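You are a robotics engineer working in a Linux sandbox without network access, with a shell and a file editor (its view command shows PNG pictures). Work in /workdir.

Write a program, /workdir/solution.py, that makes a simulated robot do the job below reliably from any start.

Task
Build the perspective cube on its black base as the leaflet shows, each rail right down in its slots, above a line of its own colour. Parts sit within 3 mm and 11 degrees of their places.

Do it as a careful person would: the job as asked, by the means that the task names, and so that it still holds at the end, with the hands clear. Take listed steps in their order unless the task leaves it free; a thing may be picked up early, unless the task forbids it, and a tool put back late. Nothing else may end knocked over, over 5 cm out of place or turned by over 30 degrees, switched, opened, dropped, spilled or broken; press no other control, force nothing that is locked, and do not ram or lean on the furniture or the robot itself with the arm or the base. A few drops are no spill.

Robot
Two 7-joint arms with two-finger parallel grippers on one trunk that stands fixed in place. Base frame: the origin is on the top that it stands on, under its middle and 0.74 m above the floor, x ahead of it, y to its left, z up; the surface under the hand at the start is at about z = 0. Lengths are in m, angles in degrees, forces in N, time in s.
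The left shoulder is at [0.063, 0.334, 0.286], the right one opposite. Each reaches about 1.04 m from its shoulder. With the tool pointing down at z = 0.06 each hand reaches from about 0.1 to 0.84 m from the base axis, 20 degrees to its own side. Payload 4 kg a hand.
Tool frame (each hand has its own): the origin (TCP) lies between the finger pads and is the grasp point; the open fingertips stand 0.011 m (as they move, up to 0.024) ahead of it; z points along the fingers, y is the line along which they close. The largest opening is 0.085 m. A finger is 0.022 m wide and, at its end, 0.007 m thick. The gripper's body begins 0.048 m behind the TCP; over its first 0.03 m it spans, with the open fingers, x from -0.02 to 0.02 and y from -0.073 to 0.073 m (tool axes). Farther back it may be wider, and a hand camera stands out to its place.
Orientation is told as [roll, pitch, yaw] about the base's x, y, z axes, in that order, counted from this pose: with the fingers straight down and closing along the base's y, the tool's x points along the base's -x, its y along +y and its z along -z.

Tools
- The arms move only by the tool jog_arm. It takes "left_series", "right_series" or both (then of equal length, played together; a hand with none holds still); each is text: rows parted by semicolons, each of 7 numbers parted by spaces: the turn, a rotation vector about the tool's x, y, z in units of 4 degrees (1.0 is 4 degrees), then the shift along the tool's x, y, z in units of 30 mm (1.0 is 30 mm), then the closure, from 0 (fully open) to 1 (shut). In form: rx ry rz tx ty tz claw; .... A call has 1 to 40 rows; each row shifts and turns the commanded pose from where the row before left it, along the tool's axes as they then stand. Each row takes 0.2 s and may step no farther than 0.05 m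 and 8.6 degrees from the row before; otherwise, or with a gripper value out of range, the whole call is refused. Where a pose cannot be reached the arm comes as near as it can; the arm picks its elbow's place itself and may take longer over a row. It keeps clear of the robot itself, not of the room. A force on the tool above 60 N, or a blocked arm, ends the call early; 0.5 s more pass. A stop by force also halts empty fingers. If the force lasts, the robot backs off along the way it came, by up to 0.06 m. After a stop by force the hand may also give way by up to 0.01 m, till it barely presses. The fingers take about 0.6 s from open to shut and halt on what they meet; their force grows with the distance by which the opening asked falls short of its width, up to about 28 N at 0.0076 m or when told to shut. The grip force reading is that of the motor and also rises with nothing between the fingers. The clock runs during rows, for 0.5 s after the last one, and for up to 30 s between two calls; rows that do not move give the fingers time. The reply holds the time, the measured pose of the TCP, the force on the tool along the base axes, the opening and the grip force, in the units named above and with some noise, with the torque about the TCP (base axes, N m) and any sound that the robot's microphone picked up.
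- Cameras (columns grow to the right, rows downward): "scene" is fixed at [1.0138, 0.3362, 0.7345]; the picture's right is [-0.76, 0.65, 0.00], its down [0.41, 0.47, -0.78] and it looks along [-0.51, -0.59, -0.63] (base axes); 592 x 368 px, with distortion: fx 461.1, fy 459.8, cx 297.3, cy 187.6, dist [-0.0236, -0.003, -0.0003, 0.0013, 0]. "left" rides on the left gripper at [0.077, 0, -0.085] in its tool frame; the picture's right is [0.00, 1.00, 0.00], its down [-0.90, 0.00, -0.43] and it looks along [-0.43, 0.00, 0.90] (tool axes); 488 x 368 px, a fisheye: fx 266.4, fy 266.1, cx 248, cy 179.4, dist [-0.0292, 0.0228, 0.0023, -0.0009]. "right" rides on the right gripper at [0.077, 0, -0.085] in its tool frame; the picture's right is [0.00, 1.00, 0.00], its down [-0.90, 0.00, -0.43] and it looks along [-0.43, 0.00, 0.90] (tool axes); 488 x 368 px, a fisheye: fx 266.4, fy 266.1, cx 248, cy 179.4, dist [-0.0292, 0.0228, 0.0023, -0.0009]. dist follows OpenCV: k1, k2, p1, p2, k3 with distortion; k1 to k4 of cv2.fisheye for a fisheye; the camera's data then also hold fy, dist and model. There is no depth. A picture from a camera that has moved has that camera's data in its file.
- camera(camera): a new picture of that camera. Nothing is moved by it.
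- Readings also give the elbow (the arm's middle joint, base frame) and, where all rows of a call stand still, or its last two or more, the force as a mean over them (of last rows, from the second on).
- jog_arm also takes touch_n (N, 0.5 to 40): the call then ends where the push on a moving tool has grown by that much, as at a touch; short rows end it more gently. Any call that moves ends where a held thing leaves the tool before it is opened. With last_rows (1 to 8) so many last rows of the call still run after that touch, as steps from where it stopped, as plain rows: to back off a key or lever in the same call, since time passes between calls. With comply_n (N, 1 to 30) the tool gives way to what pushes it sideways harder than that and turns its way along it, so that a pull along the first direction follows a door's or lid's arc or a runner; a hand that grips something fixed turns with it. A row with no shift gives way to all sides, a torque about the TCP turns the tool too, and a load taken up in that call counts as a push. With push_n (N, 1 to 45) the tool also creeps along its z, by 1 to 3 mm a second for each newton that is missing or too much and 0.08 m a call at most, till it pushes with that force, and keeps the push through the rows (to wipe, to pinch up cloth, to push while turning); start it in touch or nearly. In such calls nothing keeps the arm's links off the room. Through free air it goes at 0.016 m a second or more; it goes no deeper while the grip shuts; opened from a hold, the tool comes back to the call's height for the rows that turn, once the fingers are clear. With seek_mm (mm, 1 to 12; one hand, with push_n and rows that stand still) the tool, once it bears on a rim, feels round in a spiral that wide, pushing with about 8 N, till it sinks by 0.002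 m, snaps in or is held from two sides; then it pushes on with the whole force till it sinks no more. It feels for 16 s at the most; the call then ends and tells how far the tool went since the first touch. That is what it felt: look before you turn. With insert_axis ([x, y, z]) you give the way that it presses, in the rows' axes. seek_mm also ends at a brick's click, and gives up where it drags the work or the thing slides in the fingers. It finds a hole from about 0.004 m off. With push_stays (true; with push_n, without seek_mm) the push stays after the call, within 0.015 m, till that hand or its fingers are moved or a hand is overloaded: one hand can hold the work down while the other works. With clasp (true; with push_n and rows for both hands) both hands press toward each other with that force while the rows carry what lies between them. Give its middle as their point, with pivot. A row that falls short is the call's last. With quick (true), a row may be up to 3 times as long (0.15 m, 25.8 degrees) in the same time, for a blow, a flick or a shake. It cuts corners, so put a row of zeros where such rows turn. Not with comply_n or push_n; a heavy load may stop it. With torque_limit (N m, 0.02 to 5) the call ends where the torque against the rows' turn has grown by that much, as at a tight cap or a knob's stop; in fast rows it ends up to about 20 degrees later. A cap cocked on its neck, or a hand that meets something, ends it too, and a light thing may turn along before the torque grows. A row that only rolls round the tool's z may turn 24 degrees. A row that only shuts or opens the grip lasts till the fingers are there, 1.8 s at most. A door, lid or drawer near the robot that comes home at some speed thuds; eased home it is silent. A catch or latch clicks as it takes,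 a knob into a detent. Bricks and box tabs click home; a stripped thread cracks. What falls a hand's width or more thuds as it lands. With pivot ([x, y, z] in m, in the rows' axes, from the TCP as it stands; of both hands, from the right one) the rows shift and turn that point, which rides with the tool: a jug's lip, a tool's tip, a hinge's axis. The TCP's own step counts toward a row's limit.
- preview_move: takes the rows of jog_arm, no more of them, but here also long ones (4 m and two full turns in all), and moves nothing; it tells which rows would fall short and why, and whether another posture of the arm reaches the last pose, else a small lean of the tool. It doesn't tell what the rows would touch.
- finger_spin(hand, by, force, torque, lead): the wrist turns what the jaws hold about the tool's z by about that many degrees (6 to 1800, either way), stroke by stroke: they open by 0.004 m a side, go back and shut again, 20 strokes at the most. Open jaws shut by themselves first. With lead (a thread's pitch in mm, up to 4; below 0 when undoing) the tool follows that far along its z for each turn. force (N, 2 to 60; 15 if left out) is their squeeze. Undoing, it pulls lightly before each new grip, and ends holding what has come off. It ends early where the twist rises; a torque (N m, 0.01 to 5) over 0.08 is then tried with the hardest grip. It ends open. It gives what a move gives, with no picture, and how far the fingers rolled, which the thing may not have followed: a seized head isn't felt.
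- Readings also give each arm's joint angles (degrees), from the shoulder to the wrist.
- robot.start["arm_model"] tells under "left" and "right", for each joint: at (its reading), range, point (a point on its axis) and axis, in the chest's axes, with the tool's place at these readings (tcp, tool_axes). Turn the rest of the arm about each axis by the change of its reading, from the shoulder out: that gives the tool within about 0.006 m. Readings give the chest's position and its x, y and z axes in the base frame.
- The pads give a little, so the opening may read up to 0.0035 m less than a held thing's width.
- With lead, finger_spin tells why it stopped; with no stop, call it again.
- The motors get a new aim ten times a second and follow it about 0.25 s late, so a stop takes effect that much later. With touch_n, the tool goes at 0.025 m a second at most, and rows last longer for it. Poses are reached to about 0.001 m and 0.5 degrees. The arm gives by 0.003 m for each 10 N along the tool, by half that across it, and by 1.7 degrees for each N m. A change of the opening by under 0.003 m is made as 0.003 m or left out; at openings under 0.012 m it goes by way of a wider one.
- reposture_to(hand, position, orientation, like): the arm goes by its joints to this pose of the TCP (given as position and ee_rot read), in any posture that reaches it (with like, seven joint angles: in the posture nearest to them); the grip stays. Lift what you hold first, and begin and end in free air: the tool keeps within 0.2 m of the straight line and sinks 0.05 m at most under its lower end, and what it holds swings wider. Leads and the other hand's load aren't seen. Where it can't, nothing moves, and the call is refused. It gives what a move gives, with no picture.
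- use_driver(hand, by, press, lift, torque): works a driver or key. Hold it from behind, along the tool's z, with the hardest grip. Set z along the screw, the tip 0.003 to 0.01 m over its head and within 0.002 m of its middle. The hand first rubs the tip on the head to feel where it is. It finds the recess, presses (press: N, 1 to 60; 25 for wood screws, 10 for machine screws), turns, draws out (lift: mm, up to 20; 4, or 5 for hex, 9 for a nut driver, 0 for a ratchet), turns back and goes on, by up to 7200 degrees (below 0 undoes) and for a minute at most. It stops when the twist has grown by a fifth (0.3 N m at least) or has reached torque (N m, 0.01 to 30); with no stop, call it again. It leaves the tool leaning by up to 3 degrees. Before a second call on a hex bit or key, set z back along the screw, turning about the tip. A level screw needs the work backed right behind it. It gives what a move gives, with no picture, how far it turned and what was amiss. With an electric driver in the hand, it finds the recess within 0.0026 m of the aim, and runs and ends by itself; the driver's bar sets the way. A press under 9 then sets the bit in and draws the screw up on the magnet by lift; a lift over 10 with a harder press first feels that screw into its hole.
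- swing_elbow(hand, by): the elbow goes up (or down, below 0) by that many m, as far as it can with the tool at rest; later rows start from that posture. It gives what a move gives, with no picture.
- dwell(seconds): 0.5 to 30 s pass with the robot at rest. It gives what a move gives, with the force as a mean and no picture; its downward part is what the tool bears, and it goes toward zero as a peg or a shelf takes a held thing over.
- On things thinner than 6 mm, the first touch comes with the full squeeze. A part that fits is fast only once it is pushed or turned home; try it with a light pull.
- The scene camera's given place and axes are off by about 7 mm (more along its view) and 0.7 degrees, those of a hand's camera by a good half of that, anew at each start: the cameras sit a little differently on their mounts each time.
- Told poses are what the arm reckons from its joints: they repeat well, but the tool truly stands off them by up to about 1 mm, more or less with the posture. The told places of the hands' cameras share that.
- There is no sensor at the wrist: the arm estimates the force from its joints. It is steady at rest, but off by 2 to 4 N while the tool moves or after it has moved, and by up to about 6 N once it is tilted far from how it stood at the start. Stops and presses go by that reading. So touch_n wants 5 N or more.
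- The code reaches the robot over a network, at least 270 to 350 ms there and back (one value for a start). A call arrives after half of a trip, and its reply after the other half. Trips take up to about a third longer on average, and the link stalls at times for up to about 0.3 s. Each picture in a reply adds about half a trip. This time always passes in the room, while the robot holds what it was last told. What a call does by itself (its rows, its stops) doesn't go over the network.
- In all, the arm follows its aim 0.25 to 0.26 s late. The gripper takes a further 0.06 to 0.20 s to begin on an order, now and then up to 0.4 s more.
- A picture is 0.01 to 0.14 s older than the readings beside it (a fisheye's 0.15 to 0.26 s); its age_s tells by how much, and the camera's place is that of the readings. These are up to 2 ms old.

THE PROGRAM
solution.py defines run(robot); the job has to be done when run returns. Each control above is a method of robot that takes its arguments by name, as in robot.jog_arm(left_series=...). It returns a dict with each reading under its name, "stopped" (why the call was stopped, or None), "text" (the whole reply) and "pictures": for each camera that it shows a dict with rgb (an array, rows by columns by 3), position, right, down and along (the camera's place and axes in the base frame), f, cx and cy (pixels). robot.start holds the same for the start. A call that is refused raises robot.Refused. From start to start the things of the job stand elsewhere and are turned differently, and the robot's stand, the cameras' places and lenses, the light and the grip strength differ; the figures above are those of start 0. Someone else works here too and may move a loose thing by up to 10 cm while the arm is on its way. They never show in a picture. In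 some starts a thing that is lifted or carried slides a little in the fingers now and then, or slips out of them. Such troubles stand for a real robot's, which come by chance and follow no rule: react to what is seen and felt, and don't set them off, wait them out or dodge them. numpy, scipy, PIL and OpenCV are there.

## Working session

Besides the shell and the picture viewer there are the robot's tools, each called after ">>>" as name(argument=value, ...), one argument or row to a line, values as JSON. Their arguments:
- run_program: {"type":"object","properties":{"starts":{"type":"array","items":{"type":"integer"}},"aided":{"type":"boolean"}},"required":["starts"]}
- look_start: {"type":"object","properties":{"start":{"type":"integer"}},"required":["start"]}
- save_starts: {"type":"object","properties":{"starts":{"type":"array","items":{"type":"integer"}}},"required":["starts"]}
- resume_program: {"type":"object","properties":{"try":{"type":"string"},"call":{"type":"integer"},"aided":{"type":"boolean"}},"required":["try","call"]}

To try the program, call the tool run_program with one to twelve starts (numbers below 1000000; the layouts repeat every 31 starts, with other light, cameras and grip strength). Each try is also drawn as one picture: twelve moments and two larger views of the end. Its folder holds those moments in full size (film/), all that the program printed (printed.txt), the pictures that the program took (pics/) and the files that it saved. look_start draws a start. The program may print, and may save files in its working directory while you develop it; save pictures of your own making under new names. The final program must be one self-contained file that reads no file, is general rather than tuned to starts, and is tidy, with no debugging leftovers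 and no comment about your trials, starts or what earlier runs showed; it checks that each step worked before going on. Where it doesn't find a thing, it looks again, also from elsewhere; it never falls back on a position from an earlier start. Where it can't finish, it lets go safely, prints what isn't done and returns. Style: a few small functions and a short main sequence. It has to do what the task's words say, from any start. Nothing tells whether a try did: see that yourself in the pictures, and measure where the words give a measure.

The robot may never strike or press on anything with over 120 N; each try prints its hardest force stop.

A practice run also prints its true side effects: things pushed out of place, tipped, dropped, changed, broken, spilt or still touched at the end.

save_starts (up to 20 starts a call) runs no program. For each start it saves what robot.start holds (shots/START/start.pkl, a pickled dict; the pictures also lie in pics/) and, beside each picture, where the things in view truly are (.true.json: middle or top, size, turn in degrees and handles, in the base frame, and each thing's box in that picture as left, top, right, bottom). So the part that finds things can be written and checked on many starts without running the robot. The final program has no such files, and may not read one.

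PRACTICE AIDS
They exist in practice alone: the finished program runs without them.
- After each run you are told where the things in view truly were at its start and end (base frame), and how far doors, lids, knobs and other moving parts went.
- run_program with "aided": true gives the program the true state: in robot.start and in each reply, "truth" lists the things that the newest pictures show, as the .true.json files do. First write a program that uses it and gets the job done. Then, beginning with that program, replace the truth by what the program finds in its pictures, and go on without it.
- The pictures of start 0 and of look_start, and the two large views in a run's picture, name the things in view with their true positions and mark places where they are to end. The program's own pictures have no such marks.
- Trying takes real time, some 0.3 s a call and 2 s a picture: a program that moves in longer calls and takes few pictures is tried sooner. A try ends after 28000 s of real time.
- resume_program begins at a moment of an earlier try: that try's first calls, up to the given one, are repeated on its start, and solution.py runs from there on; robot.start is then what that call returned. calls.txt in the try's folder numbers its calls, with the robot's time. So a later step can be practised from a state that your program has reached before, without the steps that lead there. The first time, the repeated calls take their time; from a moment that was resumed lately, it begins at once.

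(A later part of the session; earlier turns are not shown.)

View /workdir/v/a.png

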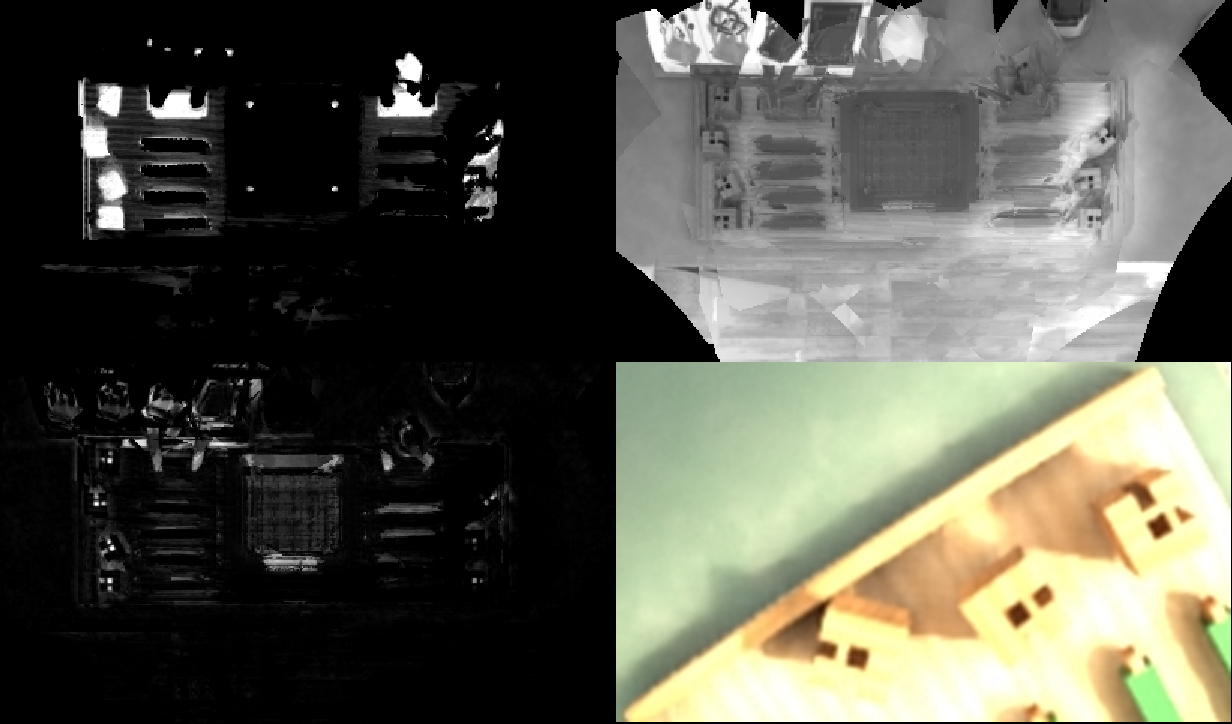

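```bash
cd /workdir && ls && wc -l src/*.py && cat build.sh && cat src/50_find.py
```

```text
__pycache__
a.txt
b.txt
build.sh
cal.pkl
cal0.pkl
cal0.py
dev.py
dims.py
drop_hook.py
ev.sh
ev2.sh
fail_hook.py
final_v1.py
final_v2.py
final_v3.py
keep
late_hook.py
lib0.py
miss_hook.py
mont.py
pics
raw.py
rep.sh
resume.py
runs
seg.sh
shots
sim.py
solution.py
src
src_v1
src_v2
src_v3
src_v4
src_v5
src_v6
src_v7
src_v8
src_v9
start0
t1.py
t10.py
t11.py
t12.py
t13.py
t14.py
t15.py
t16.py
t17.py
t18.py
t19.py
t2.py
t20.py
t21.py
t22.py
t23.py
t24.py
t25.py
t26.py
t27.py
t28.py
t29.py
t3.py
t30.py
t31.py
t32.py
t33.py
t34.py
t35.py
t36.py
t37.py
t38.py
t39.py
t4.py
t40.py
t41.py
t42.py
t43.py
t44.py
t45.py
t46.py
t47.py
t48.py
t49.py
t5.py
t50.py
t51.py
t52.py
t53.py
t54.py
t55.py
t56.py
t57.py
t58.py
t59.py
t6.py
t7.py
t8.py
t9.py
v
vis0.py
x1.py
x2.py
   79 src/10_geom.py
   85 src/15_shapes.py
   95 src/20_hand.py
   97 src/30_view.py
  123 src/40_fit.py
  172 src/50_find.py
   63 src/55_cube.py
  206 src/60_bench.py
  100 src/65_grips.py
  153 src/70_job.py
  134 src/75_mend.py
   51 src/80_main.py
   62 src/90_debug.py
 1420 total
#!/bin/bash
# build.sh [final | drop RATE]
cd /workdir
if [ "$1" = final ]; then cat src/[0-8]*.py | grep -v '#DBG' > solution.py; else cat src/*.py > solution.py; fi
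if [ "$1" = drop ]; then cat drop_hook.py >> solution.py; echo "DROP_RATE = $2" >> solution.py; fi
python3 -m py_compile solution.py && wc -l solution.py


# ---------------------------------------------------------------- finding things

CELL = 3
PLAN = grid((0, 720, CELL), (-900, 330, CELL), (0, 0, 1)).reshape(720 // CELL + 1, -1, 3)
TRAY_TOP, BASE_TOP = 0.009, 0.027


def layer(views, colour, height, share=50, plan=PLAN):
    """A map of a level plane: how much of a colour each cell shows, as a percentile over the views."""
    cells, maps = (plan + (0, 0, height)).reshape(-1, 3), []
    for view in views:
        values = sample(view.colours[colour], view.project(apply(inv(view.camera), cells)).reshape(len(plan), -1, 2))
        seen = unit(view.camera[:3, 3] - cells)[:, 2] > 0.62
        seen[seen] = view.sees(cells[seen])
        maps.append(np.where(seen, values.ravel(), np.inf))
    maps, count = np.sort(maps, axis=0), np.isfinite(maps).sum(axis=0)
    values = np.where(count > 1, maps[(count - 1) * share // 100, np.arange(len(cells))], 0)
    return values.reshape(plan.shape[:2]).astype(np.float32)


def footprint(yaw, *rectangles):
    """A filter that averages a map over rectangles (x range, y range in mm) turned by a yaw."""
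    size = int(np.abs(rectangles).max() * 1.42 / CELL)
    cells = apply(turn(z=-yaw), grid(*[(-size * CELL, size * CELL, CELL)] * 2, (0, 0, 1)))[:, :2] / MM
    inside = np.any([((cells >= low) & (cells <= high)).all(axis=1) for low, high in map(np.transpose, rectangles)], axis=0)
    return (inside / inside.sum()).reshape(2 * size + 1, -1).astype(np.float32)


def peaks(scores, yaws, least, apart):
    """Level poses at the local maxima of one score map for each yaw, the highest first."""
    best = np.max(scores, axis=0)
    best = best + 0.01 * ndimage.gaussian_filter(best, 3)
    cells = np.argwhere((best == ndimage.maximum_filter(best, 2 * (apart // CELL) + 1)) & (best > least))
    return [shift(*PLAN[i, j]) @ turn(z=yaws[np.argmax([score[i, j] for score in scores])])
            for i, j in sorted(cells, key=lambda cell: -best[tuple(cell)])]


def find_base(views):
    """The base, turned so that its green lines run along its x."""
    yaws, along, sides = range(-90, 90, 3), (-75, 75), [(-PITCH - 6, -PITCH + 6), (PITCH - 6, PITCH + 6)]
    red, green = (layer(views, colour, BASE_TOP, 100) for colour in ("red", "green"))
    scores = [np.min([cv2.filter2D(green, -1, footprint(yaw, (along, side))) for side in sides]
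                     + [cv2.filter2D(red, -1, footprint(yaw, (side, along))) for side in sides], axis=0) for yaw in yaws]
    found = peaks(scores, yaws, 0.25, 100)
    return Part("base", shift(z=BASE_TOP) @ found[0]) if found else None


def nearest_views(views, point, count=4):
    views = [view for view in views if view.sees(point[None])[0]]
    return sorted(views, key=lambda view: norm((view.camera[:3, 3] - point) * (1, 1, 0.5)))[:count]


def block_places(views):
    """Rough places for blocks, the likeliest first: each as a spot, ways to lie there, and offsets to try."""
    upright = [turn(z=yaw) for yaw in range(0, 360, 10)]
    tumbled = [way @ turn(x=x, y=y) for x, y in ((0, 90), (0, -90), (90, 0), (-90, 0), (0, 180)) for way in upright]
    tilted = [turn(x=x, y=y) @ way for x, y in ((0, 20), (0, -20), (20, 0), (-20, 0)) for way in upright]
    askew = [way @ turn(y=y) for y in (90, 180) for way in tilted]
    flat, leaning = upright + tumbled, tilted + askew
    for height, ways, count in ((0.029, upright, 24), (0.029, tilted, 14), (0.029, tumbled, 14), (0.047, flat, 14),
                                (0.038, leaning, 14), (0.056, leaning, 14), (0.076, flat, 14)):
        tone = layer(views, "wood", height + 0.009)
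        wood = np.clip((tone - np.median(tone[tone > 0.2])) / 0.45, 0, 1)
        score = cv2.filter2D(wood, -1, footprint(0, [(-13, 13)] * 2)) - 0.5 * ndimage.uniform_filter(wood, 31)
        for spot in peaks([score], [0], 0.2, 12)[:count]:
            yield shift(z=height) @ spot, ways, grid((-12, 12, 2), (-12, 12, 2), (-9, 5, 4.5))


def bar_places(kind, views, known):
    """The same for rails or posts: lying, standing, or leaning in any way."""
    lying, yaws = layer(views, kind, 0.022), range(0, 180, 4)
    scores = [cv2.filter2D(lying, -1, footprint(yaw, [(-64, 64), (-8, 8)])) for yaw in yaws]
    along = turn(y=90 * (kind == "blue"))
    for spot in peaks(scores, yaws, 0.6, 12):
        ways = [turn(z=yaw) @ turn(x=roll) @ along for yaw in (-2, 0, 2) for roll in (0, 90)]
        yield shift(z=0.018) @ spot, ways, grid((-10, 10, 2), (-10, 10, 2), (-9, 18, 4.5))
    if kind == "blue":
        score = ndimage.uniform_filter(np.min([layer(views, kind, z) for z in (0.06, 0.09, 0.12)], axis=0), 4)
        for spot in peaks([score], [0], 0.25, 18):
            ways = [turn(z=yaw) for yaw in range(0, 90, 15)]
            yield shift(z=0.092) @ spot, ways, grid((-6, 6, 2), (-6, 6, 2), (-18, 18, 3))
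    ways = [turn(0, *aside) @ turn(x=roll) @ along
            for aside in product(range(-12, 13, 6), repeat=2) for roll in (0, 30, 60)]
    for share in (40, 10):
        for spot in stray_lines(kind, views, known, share):
            yield spot, ways, grid((-9, 9, 3), (-9, 9, 3), (-15, 15, 3))


def places(kind, views, known, seats):
    """All rough places for a kind of part; the last ones are part way into a seat, or on the blocks below it."""
    yield from block_places(views) if kind == "block" else bar_places(kind, views, known)
    ways = [turn(x=x, y=y) for x in (-10, 0, 10) for y in range(-24, 25, 4)]
    for seat in seats:
        for fall in {0, max(seat[2, 3] - BASE_TOP - 0.045, 0)}:
            yield shift(z=-fall) @ seat, ways, grid((-12, 12, 3), (-12, 12, 3), (0, 30, 3))


def stray_lines(kind, views, known, share):
    """Poses whose x runs through space that shows a colour for which no known part accounts."""
    for view in views:
        stray = view.colours[kind].copy()
        for part in known:
            if part.kind == kind and view.sees(part.centre[None])[0]:
                pixels = view.project(apply(inv(view.camera) @ part.pose, part.shape.cloud))
                cv2.fillConvexPoly(stray, cv2.convexHull(np.rint(pixels).astype(np.int32)), 0)
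        view.colours["stray"] = cv2.GaussianBlur(stray, (0, 0), 4)
    size, ways = 2 * CELL * MM, [turn(z=yaw) @ turn(y=pitch) for yaw in range(0, 360, 5) for pitch in range(0, 90, 6)]
    volume = np.dstack([layer(views, "stray", z, share, PLAN[::2, ::2]) for z in np.arange(0, 0.26, size)])
    cells, run = np.argwhere(volume > 0.4), grid((-60, 60, 15), (0, 0, 1), (0, 0, 1)) / size
    scores = np.array([ndimage.map_coordinates(volume, (cells[:, None] + apply(way, run)).T, order=1).mean(axis=0)
                       for way in ways])
    for _ in range(10):
        if scores.max(initial=0) > 0.35:
            way, cell = np.unravel_index(scores.argmax(), scores.shape)
            yield shift(*PLAN[0, 0] + cells[cell] * size) @ ways[way]
            scores[:, norm(cells - cells[cell], axis=1) < 3.5] = 0


def overlap(a, b):
    """Whether two parts would fill much of the same space."""
    cloud = apply(b.pose, b.shape.cloud) + (0, 0, 0.004 * (a.kind == "base"))
    return (distances(cloud, a.pose, a.shape.boxes) == 0).mean() > 0.2


def rests(part, others):
    """Whether a part lies on the table or on one of the others, and fills the space of none."""
    cloud = apply(part.pose, part.shape.cloud)
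    lowest = cloud[:, 2].min()
    borne = lowest < 0.02 or any(distances(cloud, other.pose, other.shape.boxes).min() < 0.006 for other in others)
    squeezed = any(distances([part.centre], other.pose, other.shape.boxes)[0] < 0.66 * part.shape.half.min()
                   for other in others)
    return borne and lowest > -0.006 and not squeezed and not any(overlap(other, part) for other in others)


def find_parts(kind, views, known, wanted, seats):
    """Up to so many parts of a kind that the views show, other than those known."""
    found, likely = list(known), []
    for spot, ways, offsets in places(kind, views, found, seats):
        near = nearest_views(views, spot[:3, 3])
        if len(near) < 2 or any(overlap(part, Part(kind, spot @ ways[0])) for part in found if part.kind != "base"):
            continue
        guesses = best_guesses(kind, [spot @ way for way in ways], offsets, near[:3], found)
        fits = [refit(guess, near, found, (4, 4, 4, tilt, tilt, 8), reaches=(3, 2, 2, 1.5, 1.5))
                for guess in guesses for tilt in (0.3, 8)]
        part = max(fits, key=lambda fit: fit.quality + 0.06 * (np.abs(fit.pose[2, :3]).max() > 0.999))
        if part.quality > 0.48 and rests(part, found):
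            (found if part.quality > 0.58 else likely).append(part)
        if len(found) == len(known) + wanted:
            break
    for part in sorted(likely, key=lambda fit: -fit.quality):
        if rests(part, found):
            found.append(part)
    return found[len(known):][:wanted]


def find_leaflet(views, base):
    """The leaflet leans back from a foot that shows as a long bright edge behind the base."""
    light, yaws = layer(views, "light", 0) * (PLAN[..., 0] < base.centre[0] + 0.05), range(-45, 46, 3)
    light /= np.median(light[light > 0])
    scores = [(cv2.filter2D(light, -1, footprint(yaw, [(-12, 0), (-210, 210)]))
               - cv2.filter2D(light, -1, footprint(yaw, [(0, 12), (-210, 210)]))) * (PLAN[..., 0] < base.centre[0])
              for yaw in yaws]
    return [Part("leaflet", foot @ turn(y=-31) @ shift(z=0.15)) for foot in peaks(scores, yaws, 0.3, 200)[:1]]


def find_racks(posts):
    """Each rack holds two posts upright, 0.08 m apart."""
    pairs = [(a.centre, b.centre) for a, b in combinations(posts, 2) if abs(norm(a.centre - b.centre) - 0.08) < 0.005]
    return [Part("rack", shift(*(a + b)[:2] / 2, 0.018) @ turn(z=np.degrees(np.arctan2(a[0] - b[0], b[1] - a[1]))))
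            for a, b in pairs]
```

```bash
cd /workdir && cat src/20_hand.py src/70_job.py
```

```text
# ---------------------------------------------------------------- the arm

class Hand:
    """One arm. It moves in arcs about its shoulder, so the wrist never winds up."""

    OPEN = 0.0853

    def __init__(self, robot, side):
        self.robot, self.side, self.opening = robot, side, self.OPEN
        model = robot.start["arm_model"][side]
        joints = np.vstack([model["point"][1::2], model["tcp"]]) + robot.start["chest position"]
        self.shoulder, self.links = joints[0], norm(np.diff(joints, axis=0), axis=1)
        self.read(robot.start)

    def read(self, reply):
        self.pose = shift(*reply[self.side + "_position"])
        self.pose[:3, :3] = Rotation.from_euler("xyz", reply[self.side + "_ee_rot"], degrees=True).as_matrix()
        self.pose = self.pose @ DOWN
        self.width, self.stopped = reply[self.side + "_width"], reply["stopped"]
        self.joints = reply[self.side + "_joint angles"]
        self.reply = reply  #DBG

    def margin(self, pose):
        """By how many degrees the joints stay inside a safe range at a pose, with the elbow up."""
        upper, fore, hand = self.links
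        reach = apply(pose, (0, 0, -hand)) - self.shoulder
        span, along = norm(reach), unit(reach)
        bend = angle((span ** 2 - upper ** 2 - fore ** 2) / (2 * upper * fore))
        rise = np.radians(angle((span ** 2 + fore ** 2 - upper ** 2) / (2 * span * fore)))
        left = unit(np.cross((0, 0, 1), along))
        forearm = np.cos(rise) * along - np.sin(rise) * np.cross(along, left)
        hinge, flex = unit(np.cross(forearm, pose[:3, 2])), angle(forearm @ pose[:3, 2])
        return min(bend - 24, 2 * (143 - bend), flex - 10, 110 - flex,
                   100 - angle(hinge @ left), angle(hinge @ pose[:3, 1]) - 25)

    def to_polar(self, pose):
        """Bearing and distance from the shoulder, height, wrist turn (0 to 360) and tilt."""
        x, y = pose[:2, 3] - self.shoulder[:2]
        bearing, yaw = np.degrees(np.arctan2(y, x)), heading(pose)
        return np.r_[bearing, np.hypot(x, y), pose[2, 3], (yaw - bearing) % 360, rotvec(turn(z=-yaw) @ pose @ DOWN)]

    def from_polar(self, bearing, distance, height, wrist=180.0, *tilt):
        return (shift(*self.shoulder[:2], height) @ turn(z=bearing) @ shift(distance)
                @ turn(z=wrist) @ turn(*tilt) @ DOWN)

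    def path(self, start, end, pace=1.0):
        """Poses from start to end, one for each row; they slow down toward the end."""
        a, b = self.to_polar(start), self.to_polar(end)
        b[3] += 360 * round((a[3] - b[3]) / 360) * (gap(start, end)[1] < 20)
        coarse = [self.from_polar(*(a + s * (b - a))) for s in np.linspace(0, 1, 9)]
        rows = 8 * max(max(d / 0.045, t / 8) for d, t in map(gap, coarse, coarse[1:])) / pace
        left = [r for r in np.r_[0, 0.12, 0.5 + np.arange(rows)] if r < rows - 0.05 or r == 0]
        return [self.from_polar(*(b + r / max(rows, 1e-6) * (a - b))) for r in left[::-1]]

    def play(self, poses, **options):
        steps, claw = [inv(a) @ b for a, b in zip([self.pose] + poses, poses)], 1 - self.opening / self.OPEN
        rows = [" ".join("%.5f" % v for v in (*rotvec(s) / 4, *s[:3, 3] / 0.03, claw)) for s in steps]
        for first in range(0, len(rows), 40):
            self.read(self.robot.jog_arm(**{self.side + "_series": ";".join(rows[first:first + 40])}, **options))
            if self.stopped:
                break
        note("jog", len(rows), options, "off", apply(inv(poses[-1]), self.pose[:3, 3]) / MM, rotvec(inv(poses[-1]) @ self.pose), "w %.1f" % (self.width / MM), "F", self.reply[self.side + "_contact_force"], "J", np.round(self.reply[self.side + "_joint angles"]).astype(int), self.stopped)  #DBG

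    def move(self, *goals, pace=1.0):
        """Moves through free air, comes to rest and checks that it got there."""
        self.play([p for a, b in zip((self.pose,) + goals, goals) for p in self.path(a, b, pace)] + [goals[-1]] * 2)
        if gap(self.pose, goals[-1])[0] > 2 * MM and not self.stopped:
            self.play(self.path(self.pose, goals[-1]) + [goals[-1]] * 2)
        distance, turned = gap(self.pose, goals[-1])
        if self.stopped or distance > 6 * MM or turned > 3:
            raise Setback("the arm did not get there (%s)" % self.stopped)

    def feel(self, goal, force):
        """Moves slowly toward a pose until it meets that force; returns how far it fell short."""
        self.play(self.path(self.pose, goal, pace=0.08), touch_n=force)
        return gap(self.pose, goal)[0]

    def set_opening(self, opening):
        self.opening = opening
        self.play([self.pose] * 3)

    def swing(self, pose):
        """Goes by the joints to a pose high in free air, and arrives with the elbow upright."""
        bearing, _, _, wrist, *_ = self.to_polar(pose).tolist()
        orientation = Rotation.from_matrix((pose @ DOWN)[:3, :3]).as_euler("xyz", degrees=True)
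        try:
            self.read(self.robot.reposture_to(
                hand=self.side, position=pose[:3, 3].tolist(), orientation=orientation.tolist(),
                like=[bearing, 10, 0, 85, 0, 85, wrist - 180]))
        except self.robot.Refused:
            note("SWING REFUSED")  #DBG
            self.read(self.robot.swing_elbow(hand=self.side, by=0.3))
        note("jog swing J", np.round(self.joints).astype(int), "off %.1f" % (gap(self.pose, pose)[0] / MM), self.stopped)  #DBG


# ---------------------------------------------------------------- picking and placing

def recheck(bench, part, view, spread):
    """A part as a close view shows it, sought around where it was last seen."""
    offsets = grid((-15, 15, 1), (-15, 15, 1), (0, 0, 1))
    others = [other for other in bench.parts + [bench.held] if other not in (part, None)]
    guesses = [part] + best_guesses(part.kind, [part.pose], offsets, [view], others)
    return max((refit(guess, [view], others, spread) for guess in guesses), key=lambda fit: fit.quality)


def pick(bench, part, way, grip):
    """Takes a part with a grip, after a close look, and lifts it a little."""
    hand, grip = bench.hand, way @ grip
    hand.opening = thickness(part.kind) + PLAY
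    part.misses += 2
    bench.tried.append(part.pose @ grip)
    bench.travel(part.pose @ grip @ shift(z=-HOVER))
    tilt = 0.3 if np.abs(part.pose[2, :3]).max() > 0.9999 else 3
    view = bench.look()
    seen = recheck(bench, part, view, (4, 4, 1, tilt, tilt, 4))
    note("pick", show(seen), "was", show(part), against_truth(seen))  #DBG
    if seen.quality < 0.45:
        raise Setback("the %s part is no longer there" % part.kind)
    part.pose = seen.pose
    tool, hover = part.pose @ grip, part.pose @ grip @ shift(z=0.008 - HOVER)
    if turn_right_way(part, [view], bench.parts) or bench.room(tool, hand.opening, bench.obstacles(part)) == 0:
        raise Setback("the %s part lies otherwise than it seemed" % part.kind)
    hand.move(hover)
    if hand.feel(tool, 8) < 0.004:
        hand.set_opening(0)
    if abs(hand.width - thickness(part.kind)) > 0.004:
        hand.set_opening(max(hand.width, thickness(part.kind)) + PLAY)
        hand.move(hover)
        raise Setback("the fingers did not get hold of the %s part" % part.kind)
    bench.forget(part)
    bench.held, bench.in_hand, bench.taken_from = part, inv(grip), part.pose
    bench.in_hand[[0, 2], 3] = apply(inv(hand.pose), part.centre)[[0, 2]]
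    if hand.feel(shift(z=0.035) @ hand.pose, 20) > 0.01:
        release(bench)
        raise Setback("the %s part does not come up" % part.kind)


def check_hold(bench, hand):
    if hand.width < 0.005:
        raise Setback("the %s part has slipped out of the fingers" % bench.held.kind)


def measure_hold(bench, view, knocked=False):
    """Sees how the part sits in the fingers; it may have slid or swung, above all if it has knocked against something."""
    part, tool = bench.held, view.tool
    part.pose = tool @ bench.in_hand
    pads = shift(*apply(tool, (0, 0, 0.015))) @ turn(z=heading(tool))
    swung = [pads @ turn(y=pitch) @ inv(pads) @ part.pose for pitch in range(-24, 25, 3)]
    sought, spread = (0, 0.4) if part.kind == "blue" else (16, 2)  # a post's outline tells little of its distance
    offsets = grid((-sought, sought, 1), (0, 0, 1), (-18, 10, 1)) @ pads[:3, :3].T
    fits = [refit(guess, [view], [], (spread, 0.3, 2, 0.3, 1.5, 0.3), about=pads, by_colour=False)
            for guess in [part] + best_guesses(part.kind, swung, offsets, [view], [])]
    best = max(fits, key=lambda fit: fit.quality + 0.12 * (fit is fits[0] and not knocked))
    note("hold q%.2f (%.2f) slid" % (best.quality, fits[0].quality), apply(inv(tool), best.centre) / MM - bench.in_hand[:3, 3] / MM, rotvec(inv(tool) @ best.pose @ inv(bench.in_hand)), against_truth(best))  #DBG
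    if best.quality > 0.35:
        part.pose, bench.in_hand = best.pose, inv(tool) @ best.pose
    elif knocked:
        raise Setback("it cannot be seen how the %s part sits in the fingers" % part.kind)


def measure_bearers(bench, seat, view, knocked):
    """Sees exactly where the parts are that the held part is to go on; a knock may have shifted them."""
    others = bench.parts + [bench.held]
    for part in [bearer.part for bearer, _ in seat.anchors] or [bench.base]:
        if part.kind == "blue":
            seen = refit(part, [view], others, (1, 1, 0.2, 1, 1, 2), about=shift(*apply(part.pose, (0, 0, -0.065))))
        else:
            spread = (1, 1, 0.2, 0.05, 0.05, 0.1 if part is bench.base else 2)
            seen = recheck(bench, part, view, spread) if knocked else refit(part, [view], others, spread)
        note("bearer", show(seen), "moved", (seen.centre - part.centre) / MM, against_truth(seen))  #DBG
        part.quality = seen.quality
        if seen.quality > np.interp(norm(seen.centre - part.centre), (0.5 * MM, 3 * MM), (0.4, 0.6)):
            part.pose = seen.pose


def rail_entry(end, press):
    """A rail's poses over its seat: one end dips in and is set against its block, then the other end follows."""
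    foot = shift(end * 0.064, 0, -0.009)
    return [shift(end * along * MM, 0, height * MM) @ foot @ turn(y=end * tilt) @ inv(foot)
            for along, height, tilt in ((-3, 34, 5), (-3, 24, 5), (press, 24, 5), (press, 23, 0), (0, 20, 0))]


def way_in(bench, seat, grip, attempt):
    """The tool's poses from just above a seat down into it; later attempts aim a little differently."""
    target, cloud = seat.pose(bench.base), bench.obstacles()
    ahead = turn(z=heading(target @ grip))[:3, 0]
    if len(seat.anchors) == 2:
        end = -np.sign(ahead @ target[:3, 0])
        entries = [[target @ pose for pose in rail_entry(side, 1.2 + 0.6 * attempt)] + [target] for side in (end, -end)]
    else:
        aside = shift(*ahead * (0, 0.0016, -0.0016, 0)[attempt])
        entries = [[shift(z=seat.depth + 0.005) @ aside @ target, shift(z=seat.depth / 2) @ aside @ target, target]]
    rooms = [min(bench.room(pose @ grip, bench.hand.width + PLAY, cloud) for pose in entry) for entry in entries]
    if max(rooms) == 0 or bench.hand.margin(target @ grip) < -6:
        raise Setback("the hand has no room as it holds the %s part" % seat.kind)
    return [pose @ grip for pose in entries[np.argmax(np.minimum(rooms, 0.008))]]


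def lower(bench, seat, way, attempt=0):
    """Lowers the held part into a seat; returns how far above it the part has stopped."""
    hand = bench.hand
    tool = seat.pose(bench.base) @ inv(bench.in_hand @ way)
    back = -unit(tool[:3, 0] * (1, 1, 0)) * (0.01 if len(seat.anchors) == 2 else 0.025)
    bench.travel(shift(*back[:2], seat.depth + 0.025) @ tool)
    check_hold(bench, hand)
    view = bench.look()
    measure_hold(bench, view, knocked=attempt > 0)
    measure_bearers(bench, seat, view, knocked=attempt > 0)
    first, *entry, home = way_in(bench, seat, inv(bench.in_hand @ way), attempt)
    hand.move(shift(z=0.007) @ first, first)
    if all(hand.feel(pose, 12) < 0.004 for pose in entry):
        hand.feel(shift(z=-0.006) @ home, 12)
    check_hold(bench, hand)
    note("short %.1f" % ((hand.pose[2, 3] - home[2, 3]) / MM))  #DBG
    return hand.pose[2, 3] - home[2, 3]


def release(bench):
    """Lets go of the held part, draws back and sees where it has come to rest."""
    hand, part = bench.hand, bench.held
    part.pose, bench.held = hand.pose @ bench.in_hand, None
    bench.loose.append(part)
    roomy = bench.room(hand.pose, hand.width + 2 * PLAY, bench.obstacles(part)) > 0.002
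    hand.set_opening(hand.width + PLAY * (2 if roomy else 1))
    hand.move(shift(z=HOVER) @ hand.pose, pace=0.6)
    seen = recheck(bench, part, bench.look(), (2, 2, 2, 1, 1, 3))
    note("placed", show(seen), "moved", (seen.centre - part.centre) / MM, against_truth(seen))  #DBG
    part.pose, part.quality = seen.pose, seen.quality


def fill(bench, seat, part, way, grip):
    """Brings a part into a seat and checks that it sits there."""
    pick(bench, part, way, grip)
    for attempt in range(4):
        short = lower(bench, seat, way, attempt)
        if -0.0047 < short < 0.003:
            break
        bench.hand.move(shift(z=max(seat.depth + 0.012 - short, 0.005)) @ bench.hand.pose, pace=0.3)
        if short < 0 or attempt == 3:
            raise Setback("%s %s" % (seat.name, "finds nothing to rest on" if short < 0 else "does not go in"))
    release(bench)
    if part.quality > 0.45:
        seat.accept(part, bench.base)
    if not seat.part:
        raise Setback("%s is not seen in its place" % seat.name)
    bench.loose.remove(part)
```

```bash
cd /workdir && cat src/10_geom.py src/15_shapes.py src/30_view.py src/40_fit.py
```

```text
"""Builds the perspective cube with the right arm, guided by that arm's hand camera.

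The left arm only helps to turn over a rail that has fallen on its side.
Poses are 4 x 4 matrices in the base frame; lengths are in m and angles in degrees.
"""
from contextlib import suppress
from dataclasses import dataclass
from functools import cached_property
from itertools import combinations, product

import cv2
import numpy as np
from scipy import ndimage
from scipy.spatial.transform import Rotation

MM = 0.001
inv = np.linalg.inv
norm = np.linalg.norm


class Setback(Exception):
    """A step did not work; the caller may look again and retry."""


# ---------------------------------------------------------------- poses

def unit(vectors):
    return vectors / np.maximum(norm(vectors, axis=-1, keepdims=True), 1e-12)


def shift(x=0.0, y=0.0, z=0.0):
    pose = np.eye(4)
    pose[:3, 3] = x, y, z
    return pose


def turn(x=0.0, y=0.0, z=0.0):
    """The turn by a rotation vector."""
    pose = np.eye(4)
    pose[:3, :3] = cv2.Rodrigues(np.radians([x, y, z]))[0]
    return pose


def twist(six):
    return shift(*six[:3]) @ turn(*six[3:])


def rotvec(pose):
    return Rotation.from_matrix(pose[:3, :3]).as_rotvec(degrees=True)


def apply(pose, points):
    return np.asarray(points) @ pose[:3, :3].T + pose[:3, 3]


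def gap(a, b):
    """Distance and angle between two poses."""
    return norm(a[:3, 3] - b[:3, 3]), norm(rotvec(inv(a) @ b))


def heading(pose):
    """The yaw of a pose, told by its y axis."""
    return np.degrees(np.arctan2(-pose[0, 1], pose[1, 1]))


def angle(cosine):
    return np.degrees(np.arccos(np.clip(cosine, -1, 1)))


def level(pose, within=6):
    """The pose set exactly level, if one of its axes is that near to the vertical."""
    axis = pose[:3, np.abs(pose[2, :3]).argmax()]
    axis = axis * np.sign(axis[2])
    if angle(axis[2]) > within:
        return pose
    return shift(*pose[:3, 3]) @ turn(*np.degrees(np.cross(axis, (0, 0, 1)))) @ shift(*-pose[:3, 3]) @ pose


DOWN = turn(y=180)


# ---------------------------------------------------------------- shapes (sizes in mm)

def box(x, y, z):
    """Two opposite corners of a box. Each size is a range, or a half size about the middle."""
    return MM * np.array([(-s, s) if np.isscalar(s) else sorted(s) for s in (x, y, z)]).T


def box_edges(corners):
    pairs = combinations(sorted(set(product(*corners.T))), 2)
    return [np.array(pair) for pair in pairs if np.count_nonzero(np.subtract(*pair)) == 1]


def chain(*points):
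    return [MM * np.array(pair) for pair in zip(points, points[1:])]


def distances(points, pose, boxes):
    """How far each point is from the nearest of the boxes at a pose."""
    local, boxes = apply(inv(pose), points).T, np.array(boxes)[..., None]
    return norm(np.maximum(np.maximum(boxes[:, 0] - local, local - boxes[:, 1]), 0), axis=1).min(axis=0)


class Shape:
    """Boxes that fill a thing, a cloud of points in them, and points along its edges."""

    def __init__(self, boxes, edges, spacing):
        self.boxes, self.half = boxes, np.abs(boxes).max(axis=(0, 1))
        self.cloud = np.vstack([list(product(*(np.linspace(a, b, 2 + int((b - a) / (9 * MM))) for a, b in c.T)))
                                for c in boxes])
        runs = [np.linspace(a, b, 2 + max(2, int(norm(b - a) / (spacing * MM)))) for a, b in edges]
        self.points = np.vstack([run[1:-1] for run in runs])
        self.directions = np.vstack([[unit(run[1] - run[0])] * (len(run) - 2) for run in runs])


def block_shape(h=19.9, hole=5.5, slot=4.5, back=9.8, floor=-8):
    """A cube with a hole above and below, and open slots toward its x and its y."""
    side = chain((-h, -h, h), (h, -h, h), (h, -slot, h), (back, -slot, h), (back, slot, h), (h, slot, h), (h, h, h))
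    side += chain((h, -slot, h), (h, -slot, floor), (h, slot, floor), (h, slot, h))
    edges = [e for e in box_edges(box(h, h, h)) if e[0, 2] < 0] + side + [e[:, [1, 0, 2]] for e in side]
    edges += box_edges(box(hole, hole, (h, h))) + box_edges(box(hole, hole, (-h, -h)))
    return Shape([box(h, h, h)], edges, spacing=2)


def plain_shape(*boxes):
    return Shape(boxes, [e for corners in boxes for e in box_edges(corners)], spacing=2.5)


def post_shape(h=8.85, end=65, tenon=5.2, taper=76, tip=3.5, top=79):
    """A bar along z with a tapered tenon at each end."""
    edges = box_edges(box(h, h, end))
    for s in (1, -1):
        edges += box_edges(box(tenon, tenon, (s * end, s * end))) + box_edges(box(tip, tip, (s * top, s * top)))
        for x, y in product((1, -1), repeat=2):
            edges += chain(*((x * w, y * w, s * z) for w, z in ((tenon, end), (tenon, taper), (tip, top))))
    return Shape([box(h, h, end), box(tenon, tenon, taper), box(tip, tip, top)], edges, spacing=2.5)


def base_shape(h=125, line=3.75):
    """The plate, about the middle of its top, with its pegs and its coloured lines."""
    pegs = [box((x - 5, x + 5), (y - 5, y + 5), (0, 12)) for x, y in product((-PITCH, PITCH), repeat=2)]
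    lines = [e for y in (PITCH - line, PITCH + line) for s in (1, -1) for e in chain((-76, s * y, 0), (76, s * y, 0))]
    return Shape([box(h, h, (-17, 0))] + pegs, lines + [e[:, [1, 0, 2]] for e in lines], spacing=3)


def fingertip(opening):
    """How far the fingertips stand ahead of the tool's origin; they swing on links."""
    return np.sqrt(0.057 ** 2 - (opening / 2 - 0.006) ** 2) - 0.0327


def finger_boxes(opening):
    """Fingers and palm in the tool's frame."""
    y, tip = opening / 2 / MM, fingertip(opening) / MM
    finger = [(11, 8, tip - 14, tip), (11, 15, tip - 38, tip - 14), (20, 31, -48, tip - 38)]
    palm = box(20, 73, (-110, -48))
    return [box(x, (s * y, s * (y + thick)), (a, b)) for x, thick, a, b in finger for s in (1, -1)] + [palm]


PITCH = 85
WRIST_BOXES = [box((-60, 38), 38, (-125, -66)), box((38, 93), 16, (-112, -79)), box((38, 82), 47, (-157, -112)),
               box((38, 66), 47, (-172, -157)), box(45, 45, (-350, -112))]
RAIL = plain_shape(box(64, 9, 9), box((64, 74), 4, 7), box((-74, -64), 4, 7))
SHAPES = {"base": base_shape(), "block": block_shape(), "red": RAIL, "green": RAIL, "blue": post_shape(),
          "rack": plain_shape(box(22.5, 62.5, 8.5)), "leaflet": plain_shape(box(2, 215, 150))}


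# ---------------------------------------------------------------- pictures

def camera_pose(picture):
    pose = shift(*picture["position"])
    pose[:3, :3] = Rotation.from_matrix(np.array([picture[k] for k in ("right", "down", "along")]).T).as_matrix()
    return pose


def hidden(points, eye, pose, boxes):
    """Which points the boxes at a pose hide from an eye."""
    points, eye, boxes = apply(inv(pose), points).T, apply(inv(pose), eye)[:, None], np.array(boxes)[..., None]
    with np.errstate(divide="ignore", invalid="ignore"):
        a, b = (boxes[:, 0] + 0.3 * MM - points) / (eye - points), (boxes[:, 1] - 0.3 * MM - points) / (eye - points)
    enter, leave = np.minimum(a, b).max(axis=1), np.maximum(a, b).min(axis=1)
    return ((leave > np.maximum(enter, 0)) & (enter < 1)).any(axis=0)


def sample(image, pixels):
    """The picture's values at an array of pixel places, rows by columns by 2."""
    return cv2.remap(image, pixels.astype(np.float32), None, cv2.INTER_LINEAR, borderMode=cv2.BORDER_REPLICATE)


class View:
    """A picture of the hand camera, with the pose that the tool had."""

    def __init__(self, picture, tool, mount, balance, opening):
        self.lens, self.tool, self.mount, self.balance, self.fingers = picture, tool, mount, balance, finger_boxes(opening)
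        self.rgb = cv2.GaussianBlur(picture["rgb"].astype(np.float32), (0, 0), 0.5)
        grey = self.rgb.mean(axis=2, keepdims=True)
        self.image = (grey + 2 * (self.rgb - grey)) / np.percentile(grey, 75)

    @property
    def camera(self):
        return self.tool @ self.mount

    def project(self, points):
        """The pixels of points given in the camera's frame."""
        radius = np.maximum(norm(points[..., :2], axis=-1), 1e-9)
        theta = np.arctan2(radius, points[..., 2])
        scale = theta * np.polyval([*self.lens["dist"][::-1], 1], theta ** 2) / radius
        return points[..., :2] * scale[..., None] * (self.lens["f"], self.lens["fy"]) + (self.lens["cx"], self.lens["cy"])

    def sees(self, points, parts=()):
        """Which points (base frame) lie in the picture and behind neither the fingers nor the parts."""
        size = np.array(self.rgb.shape[1::-1])
        off = self.project(apply(inv(self.camera), points)) - size / 2
        seen = (np.abs(off) < size / 2 - 6).all(axis=1) & (norm(off, axis=1) < 0.9 * norm(size / 2))
        for pose, boxes in [(self.tool, self.fingers)] + [(part.pose, part.shape.boxes) for part in parts]:
            seen[seen] = ~hidden(points[seen], self.camera[:3, 3], pose, boxes)
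        return seen

    def in_line(self, part, others):
        """The others that lie near enough to the line of sight to hide some of a part."""
        line = np.linspace(part.centre, self.camera[:3, 3], 20)
        return [other for other in others if other is not part and
                norm(line - other.centre, axis=1).min() < norm(part.shape.half) + norm(other.shape.half)]

    def outline(self, part, others, seen_as):
        """A part's visible edge points, their pixels and the normals there."""
        visible = self.sees(apply(part.pose, part.shape.points), [part, *self.in_line(part, others)])
        points, directions = part.shape.points[visible], part.shape.directions[visible]
        pixels = self.project(apply(seen_as, points))
        along = self.project(apply(seen_as, points + MM * directions)) - pixels
        return points, pixels, unit(along)[:, ::-1] * (-1, 1)

    def find_edges(self, pixels, normals, reach):
        """The offset of the clearest edge along each normal; NaN where there is none."""
        if not len(pixels):
            return np.zeros(0)
        offsets = np.arange(-reach - 1, reach + 1.01, 0.25)
        profiles = sample(self.image, pixels[:, None] + offsets[:, None] * normals[:, None])
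        steps, offsets = norm(profiles[:, 6:] - profiles[:, :-6], axis=2), offsets[3:-3]
        left, middle, right = steps[:, :-2], steps[:, 1:-1], steps[:, 2:]
        peaks = (middle >= left) & (middle > right) & (middle > 0.05)
        best = (peaks * np.sqrt(middle) * (1 - 0.5 * (offsets[1:-1] / reach) ** 2)).argmax(axis=1)
        a, b, c, found = (v[np.arange(len(best)), best] for v in (left, middle, right, peaks))
        return np.where(found, offsets[best + 1] + 0.125 * (c - a) / np.maximum(2 * b - a - c, 1e-9), np.nan)

    @cached_property
    def edge_maps(self):
        """How clearly an edge runs near each pixel, for eight directions of its normal."""
        dx, dy = (cv2.Sobel(self.image, -1, *order) / 8 for order in ((1, 0), (0, 1)))
        slopes = np.array([norm(np.cos(a) * dx + np.sin(a) * dy, axis=2) for a in np.arange(8) * np.pi / 8])
        maps = np.tanh(np.maximum(slopes - np.roll(slopes, 4, axis=0), 0) / 0.06).astype(np.float32)
        return np.array([cv2.GaussianBlur(m, (0, 0), 0.8) for m in maps])

    @cached_property
    def colours(self):
        """How strongly each pixel shows each colour; for wood, how warm its tone is."""
        red, green, blue = np.log(cv2.GaussianBlur(self.rgb, (0, 0), 0.7) * self.balance + 8).transpose(2, 0, 1)
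        return {"red": np.clip((red - green - 0.4) / 0.3, 0, 1) * (red - green > 1.5 * (green - blue)),
                "green": np.clip((np.minimum(green - red, green - blue) - 0.15) / 0.2, 0, 1),
                "blue": np.clip((blue - (red + green) / 2 - 0.17) / 0.15, 0, 1),
                "wood": (2 * red - green - blue) * (red > green) * (green - blue > np.maximum(0.05, 0.6 * (red - green))),
                "light": np.exp(np.minimum(red, blue))}


# ---------------------------------------------------------------- fitting shapes to pictures

@dataclass(eq=False)
class Part:
    kind: str
    pose: np.ndarray
    quality: float = 0.0
    misses: int = 0

    @property
    def shape(self):
        return SHAPES[self.kind]

    @property
    def centre(self):
        return self.pose[:3, 3]


def align(part, views, others, seen_as, spread, reaches):
    """Finds unknowns, each within about its spread, that lay a part's edges on those of the views.

    seen_as(unknowns, view) is the part's pose in that camera. Also returns the share of edges that fit."""
    x, spread = np.zeros(len(spread)), np.array(spread)
    for reach in reaches:
        misfits, slopes = [np.zeros(0)], [np.zeros((0, len(x)))]
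        for view in views:
            points, pixels, normals = view.outline(part, others, seen_as(x, view))
            moved = np.array([view.project(apply(seen_as(x + 0.01 * d, view), points)) for d in np.diag(spread)])
            slopes.append(100 * ((moved - pixels) * normals).sum(axis=2).T)
            misfits.append(view.find_edges(pixels, normals, reach))
        misfit, slope = np.concatenate(misfits), np.vstack(slopes)
        count, found, step = len(misfit), ~np.isnan(misfit), np.zeros(len(x))
        misfit, slope = misfit[found], slope[found]
        for _ in range(6):
            weighted = slope.T / (1 + ((misfit - slope @ step) / (0.3 * reach)) ** 2)
            step = np.linalg.solve(weighted @ slope + np.eye(len(x)), weighted @ misfit - x / spread)
        x += step * spread
    return x, np.exp(-((misfit - slope @ step) / 0.7) ** 2).sum() / (count + 10)


def colour_share(part, views, others):
    """How much of a rail's or a post's middle line shows its colour; 1 for other things."""
    shown, seen = 1.0, 1
    for view in views if part.kind in ("red", "green", "blue") else ():
        line = apply(part.pose, np.outer(np.linspace(-0.059, 0.059, 12), part.shape.half == part.shape.half.max()))
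        values = sample(view.colours[part.kind], view.project(apply(inv(view.camera), line))[None])[0]
        visible = view.sees(line, view.in_line(part, others))
        shown, seen = shown + values[visible].sum(), seen + visible.sum()
    return shown / seen


def refit(part, views, others, spread, about=None, reaches=(4, 2.5, 1.5, 1.5), by_colour=True):
    """The part as the views show it. spread: mm and degrees along the axes of the frame `about`."""
    about = shift(*part.centre) if about is None else about
    others = [other for other in others if other is not part]

    def moved(x):
        return about @ twist(x) @ inv(about) @ part.pose

    x, quality = align(part, views, others, lambda x, view: inv(view.camera) @ moved(x),
                       np.multiply(spread, [MM] * 3 + [1] * 3), reaches)
    seen = Part(part.kind, moved(x), quality, part.misses)
    if by_colour:
        seen.quality *= min(1, colour_share(seen, views, others) / 0.45)
    return seen


def turn_right_way(part, views, others):
    """Turns a part to the look-alike position that its slots, holes or tongues bear out; says if that was another."""
    def evidence(way):
        total, turned = 0.0, Part(part.kind, part.pose @ way)
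        for view in views:
            _, pixels, normals = view.outline(turned, others, inv(view.camera) @ turned.pose)
            total += (np.nan_to_num(np.exp(-(view.find_edges(pixels, normals, 1.5) / 0.9) ** 2)) - 0.45).sum()
        return total + 4 * (gap(way, turn())[1] < 1)

    others = [other for other in others if other is not part]
    way = max(MISTAKABLE[part.kind], key=evidence)
    part.pose = part.pose @ way
    return gap(way, turn())[1] > 1


def best_guesses(kind, poses, offsets, views, others, count=3):
    """Tries each pose at each offset against the edges of the views; returns the likeliest as parts."""
    guesses = []
    for pose in poses:
        total, seen = np.zeros(len(offsets)), 10
        for view in views:
            seen_as = inv(view.camera) @ pose
            points, _, normals = (a[::2] for a in view.outline(Part(kind, pose), others, seen_as))
            pixels = view.project(apply(seen_as, points) + (offsets @ view.camera[:3, :3])[:, None])
            u, v = np.clip(np.rint(pixels), 0, np.array(view.rgb.shape[1::-1]) - 1).astype(int).transpose(2, 0, 1)
            direction = np.rint(np.arctan2(normals[:, 1], normals[:, 0]) / np.pi * 8).astype(int) % 8
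            total, seen = total + view.edge_maps[direction, v, u].sum(axis=1), seen + len(points)
        guesses.append(Part(kind, shift(*offsets[total.argmax()]) @ pose, total.max() / seen))
    return sorted(guesses, key=lambda guess: -guess.quality)[:count]


def grid(*ranges):
    """All points of a grid; each range is (from, to, step) in mm."""
    return MM * np.array(list(product(*(np.arange(a, b + step / 2, step) for a, b, step in ranges))))


def calibrate(base, views, others=()):
    """Finds how the camera truly sits on the hand, and where the base is, from views of the base."""
    mount = views[0].mount
    x, quality = align(base, views, others,
                       lambda x, view: inv(view.tool @ twist(x[:6]) @ mount) @ base.pose @ twist(x[6:]),
                       [6 * MM] * 3 + [1] * 3 + [10 * MM, 10 * MM, 0.1 * MM, 0.02, 0.02, 3], (12, 8, 5, 3, 2, 1.5, 1.5))
    mount[:] = twist(x[:6]) @ mount
    base.pose, base.quality = base.pose @ twist(x[6:]), quality


def balance_colours(base, views):
    """Takes out the colour cast of light and camera, so that the base looks grey."""
    points = apply(base.pose, grid((-60, 60, 24), (-60, 60, 24), (0, 0, 1)))
    tones = [sample(view.rgb, view.project(apply(inv(view.camera), points))[None])[0][view.sees(points)] for view in views]
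    tone = np.median(np.vstack(tones), axis=0)
    for view in views:
        view.balance[:] = tone.mean() / tone
        del view.colours
```

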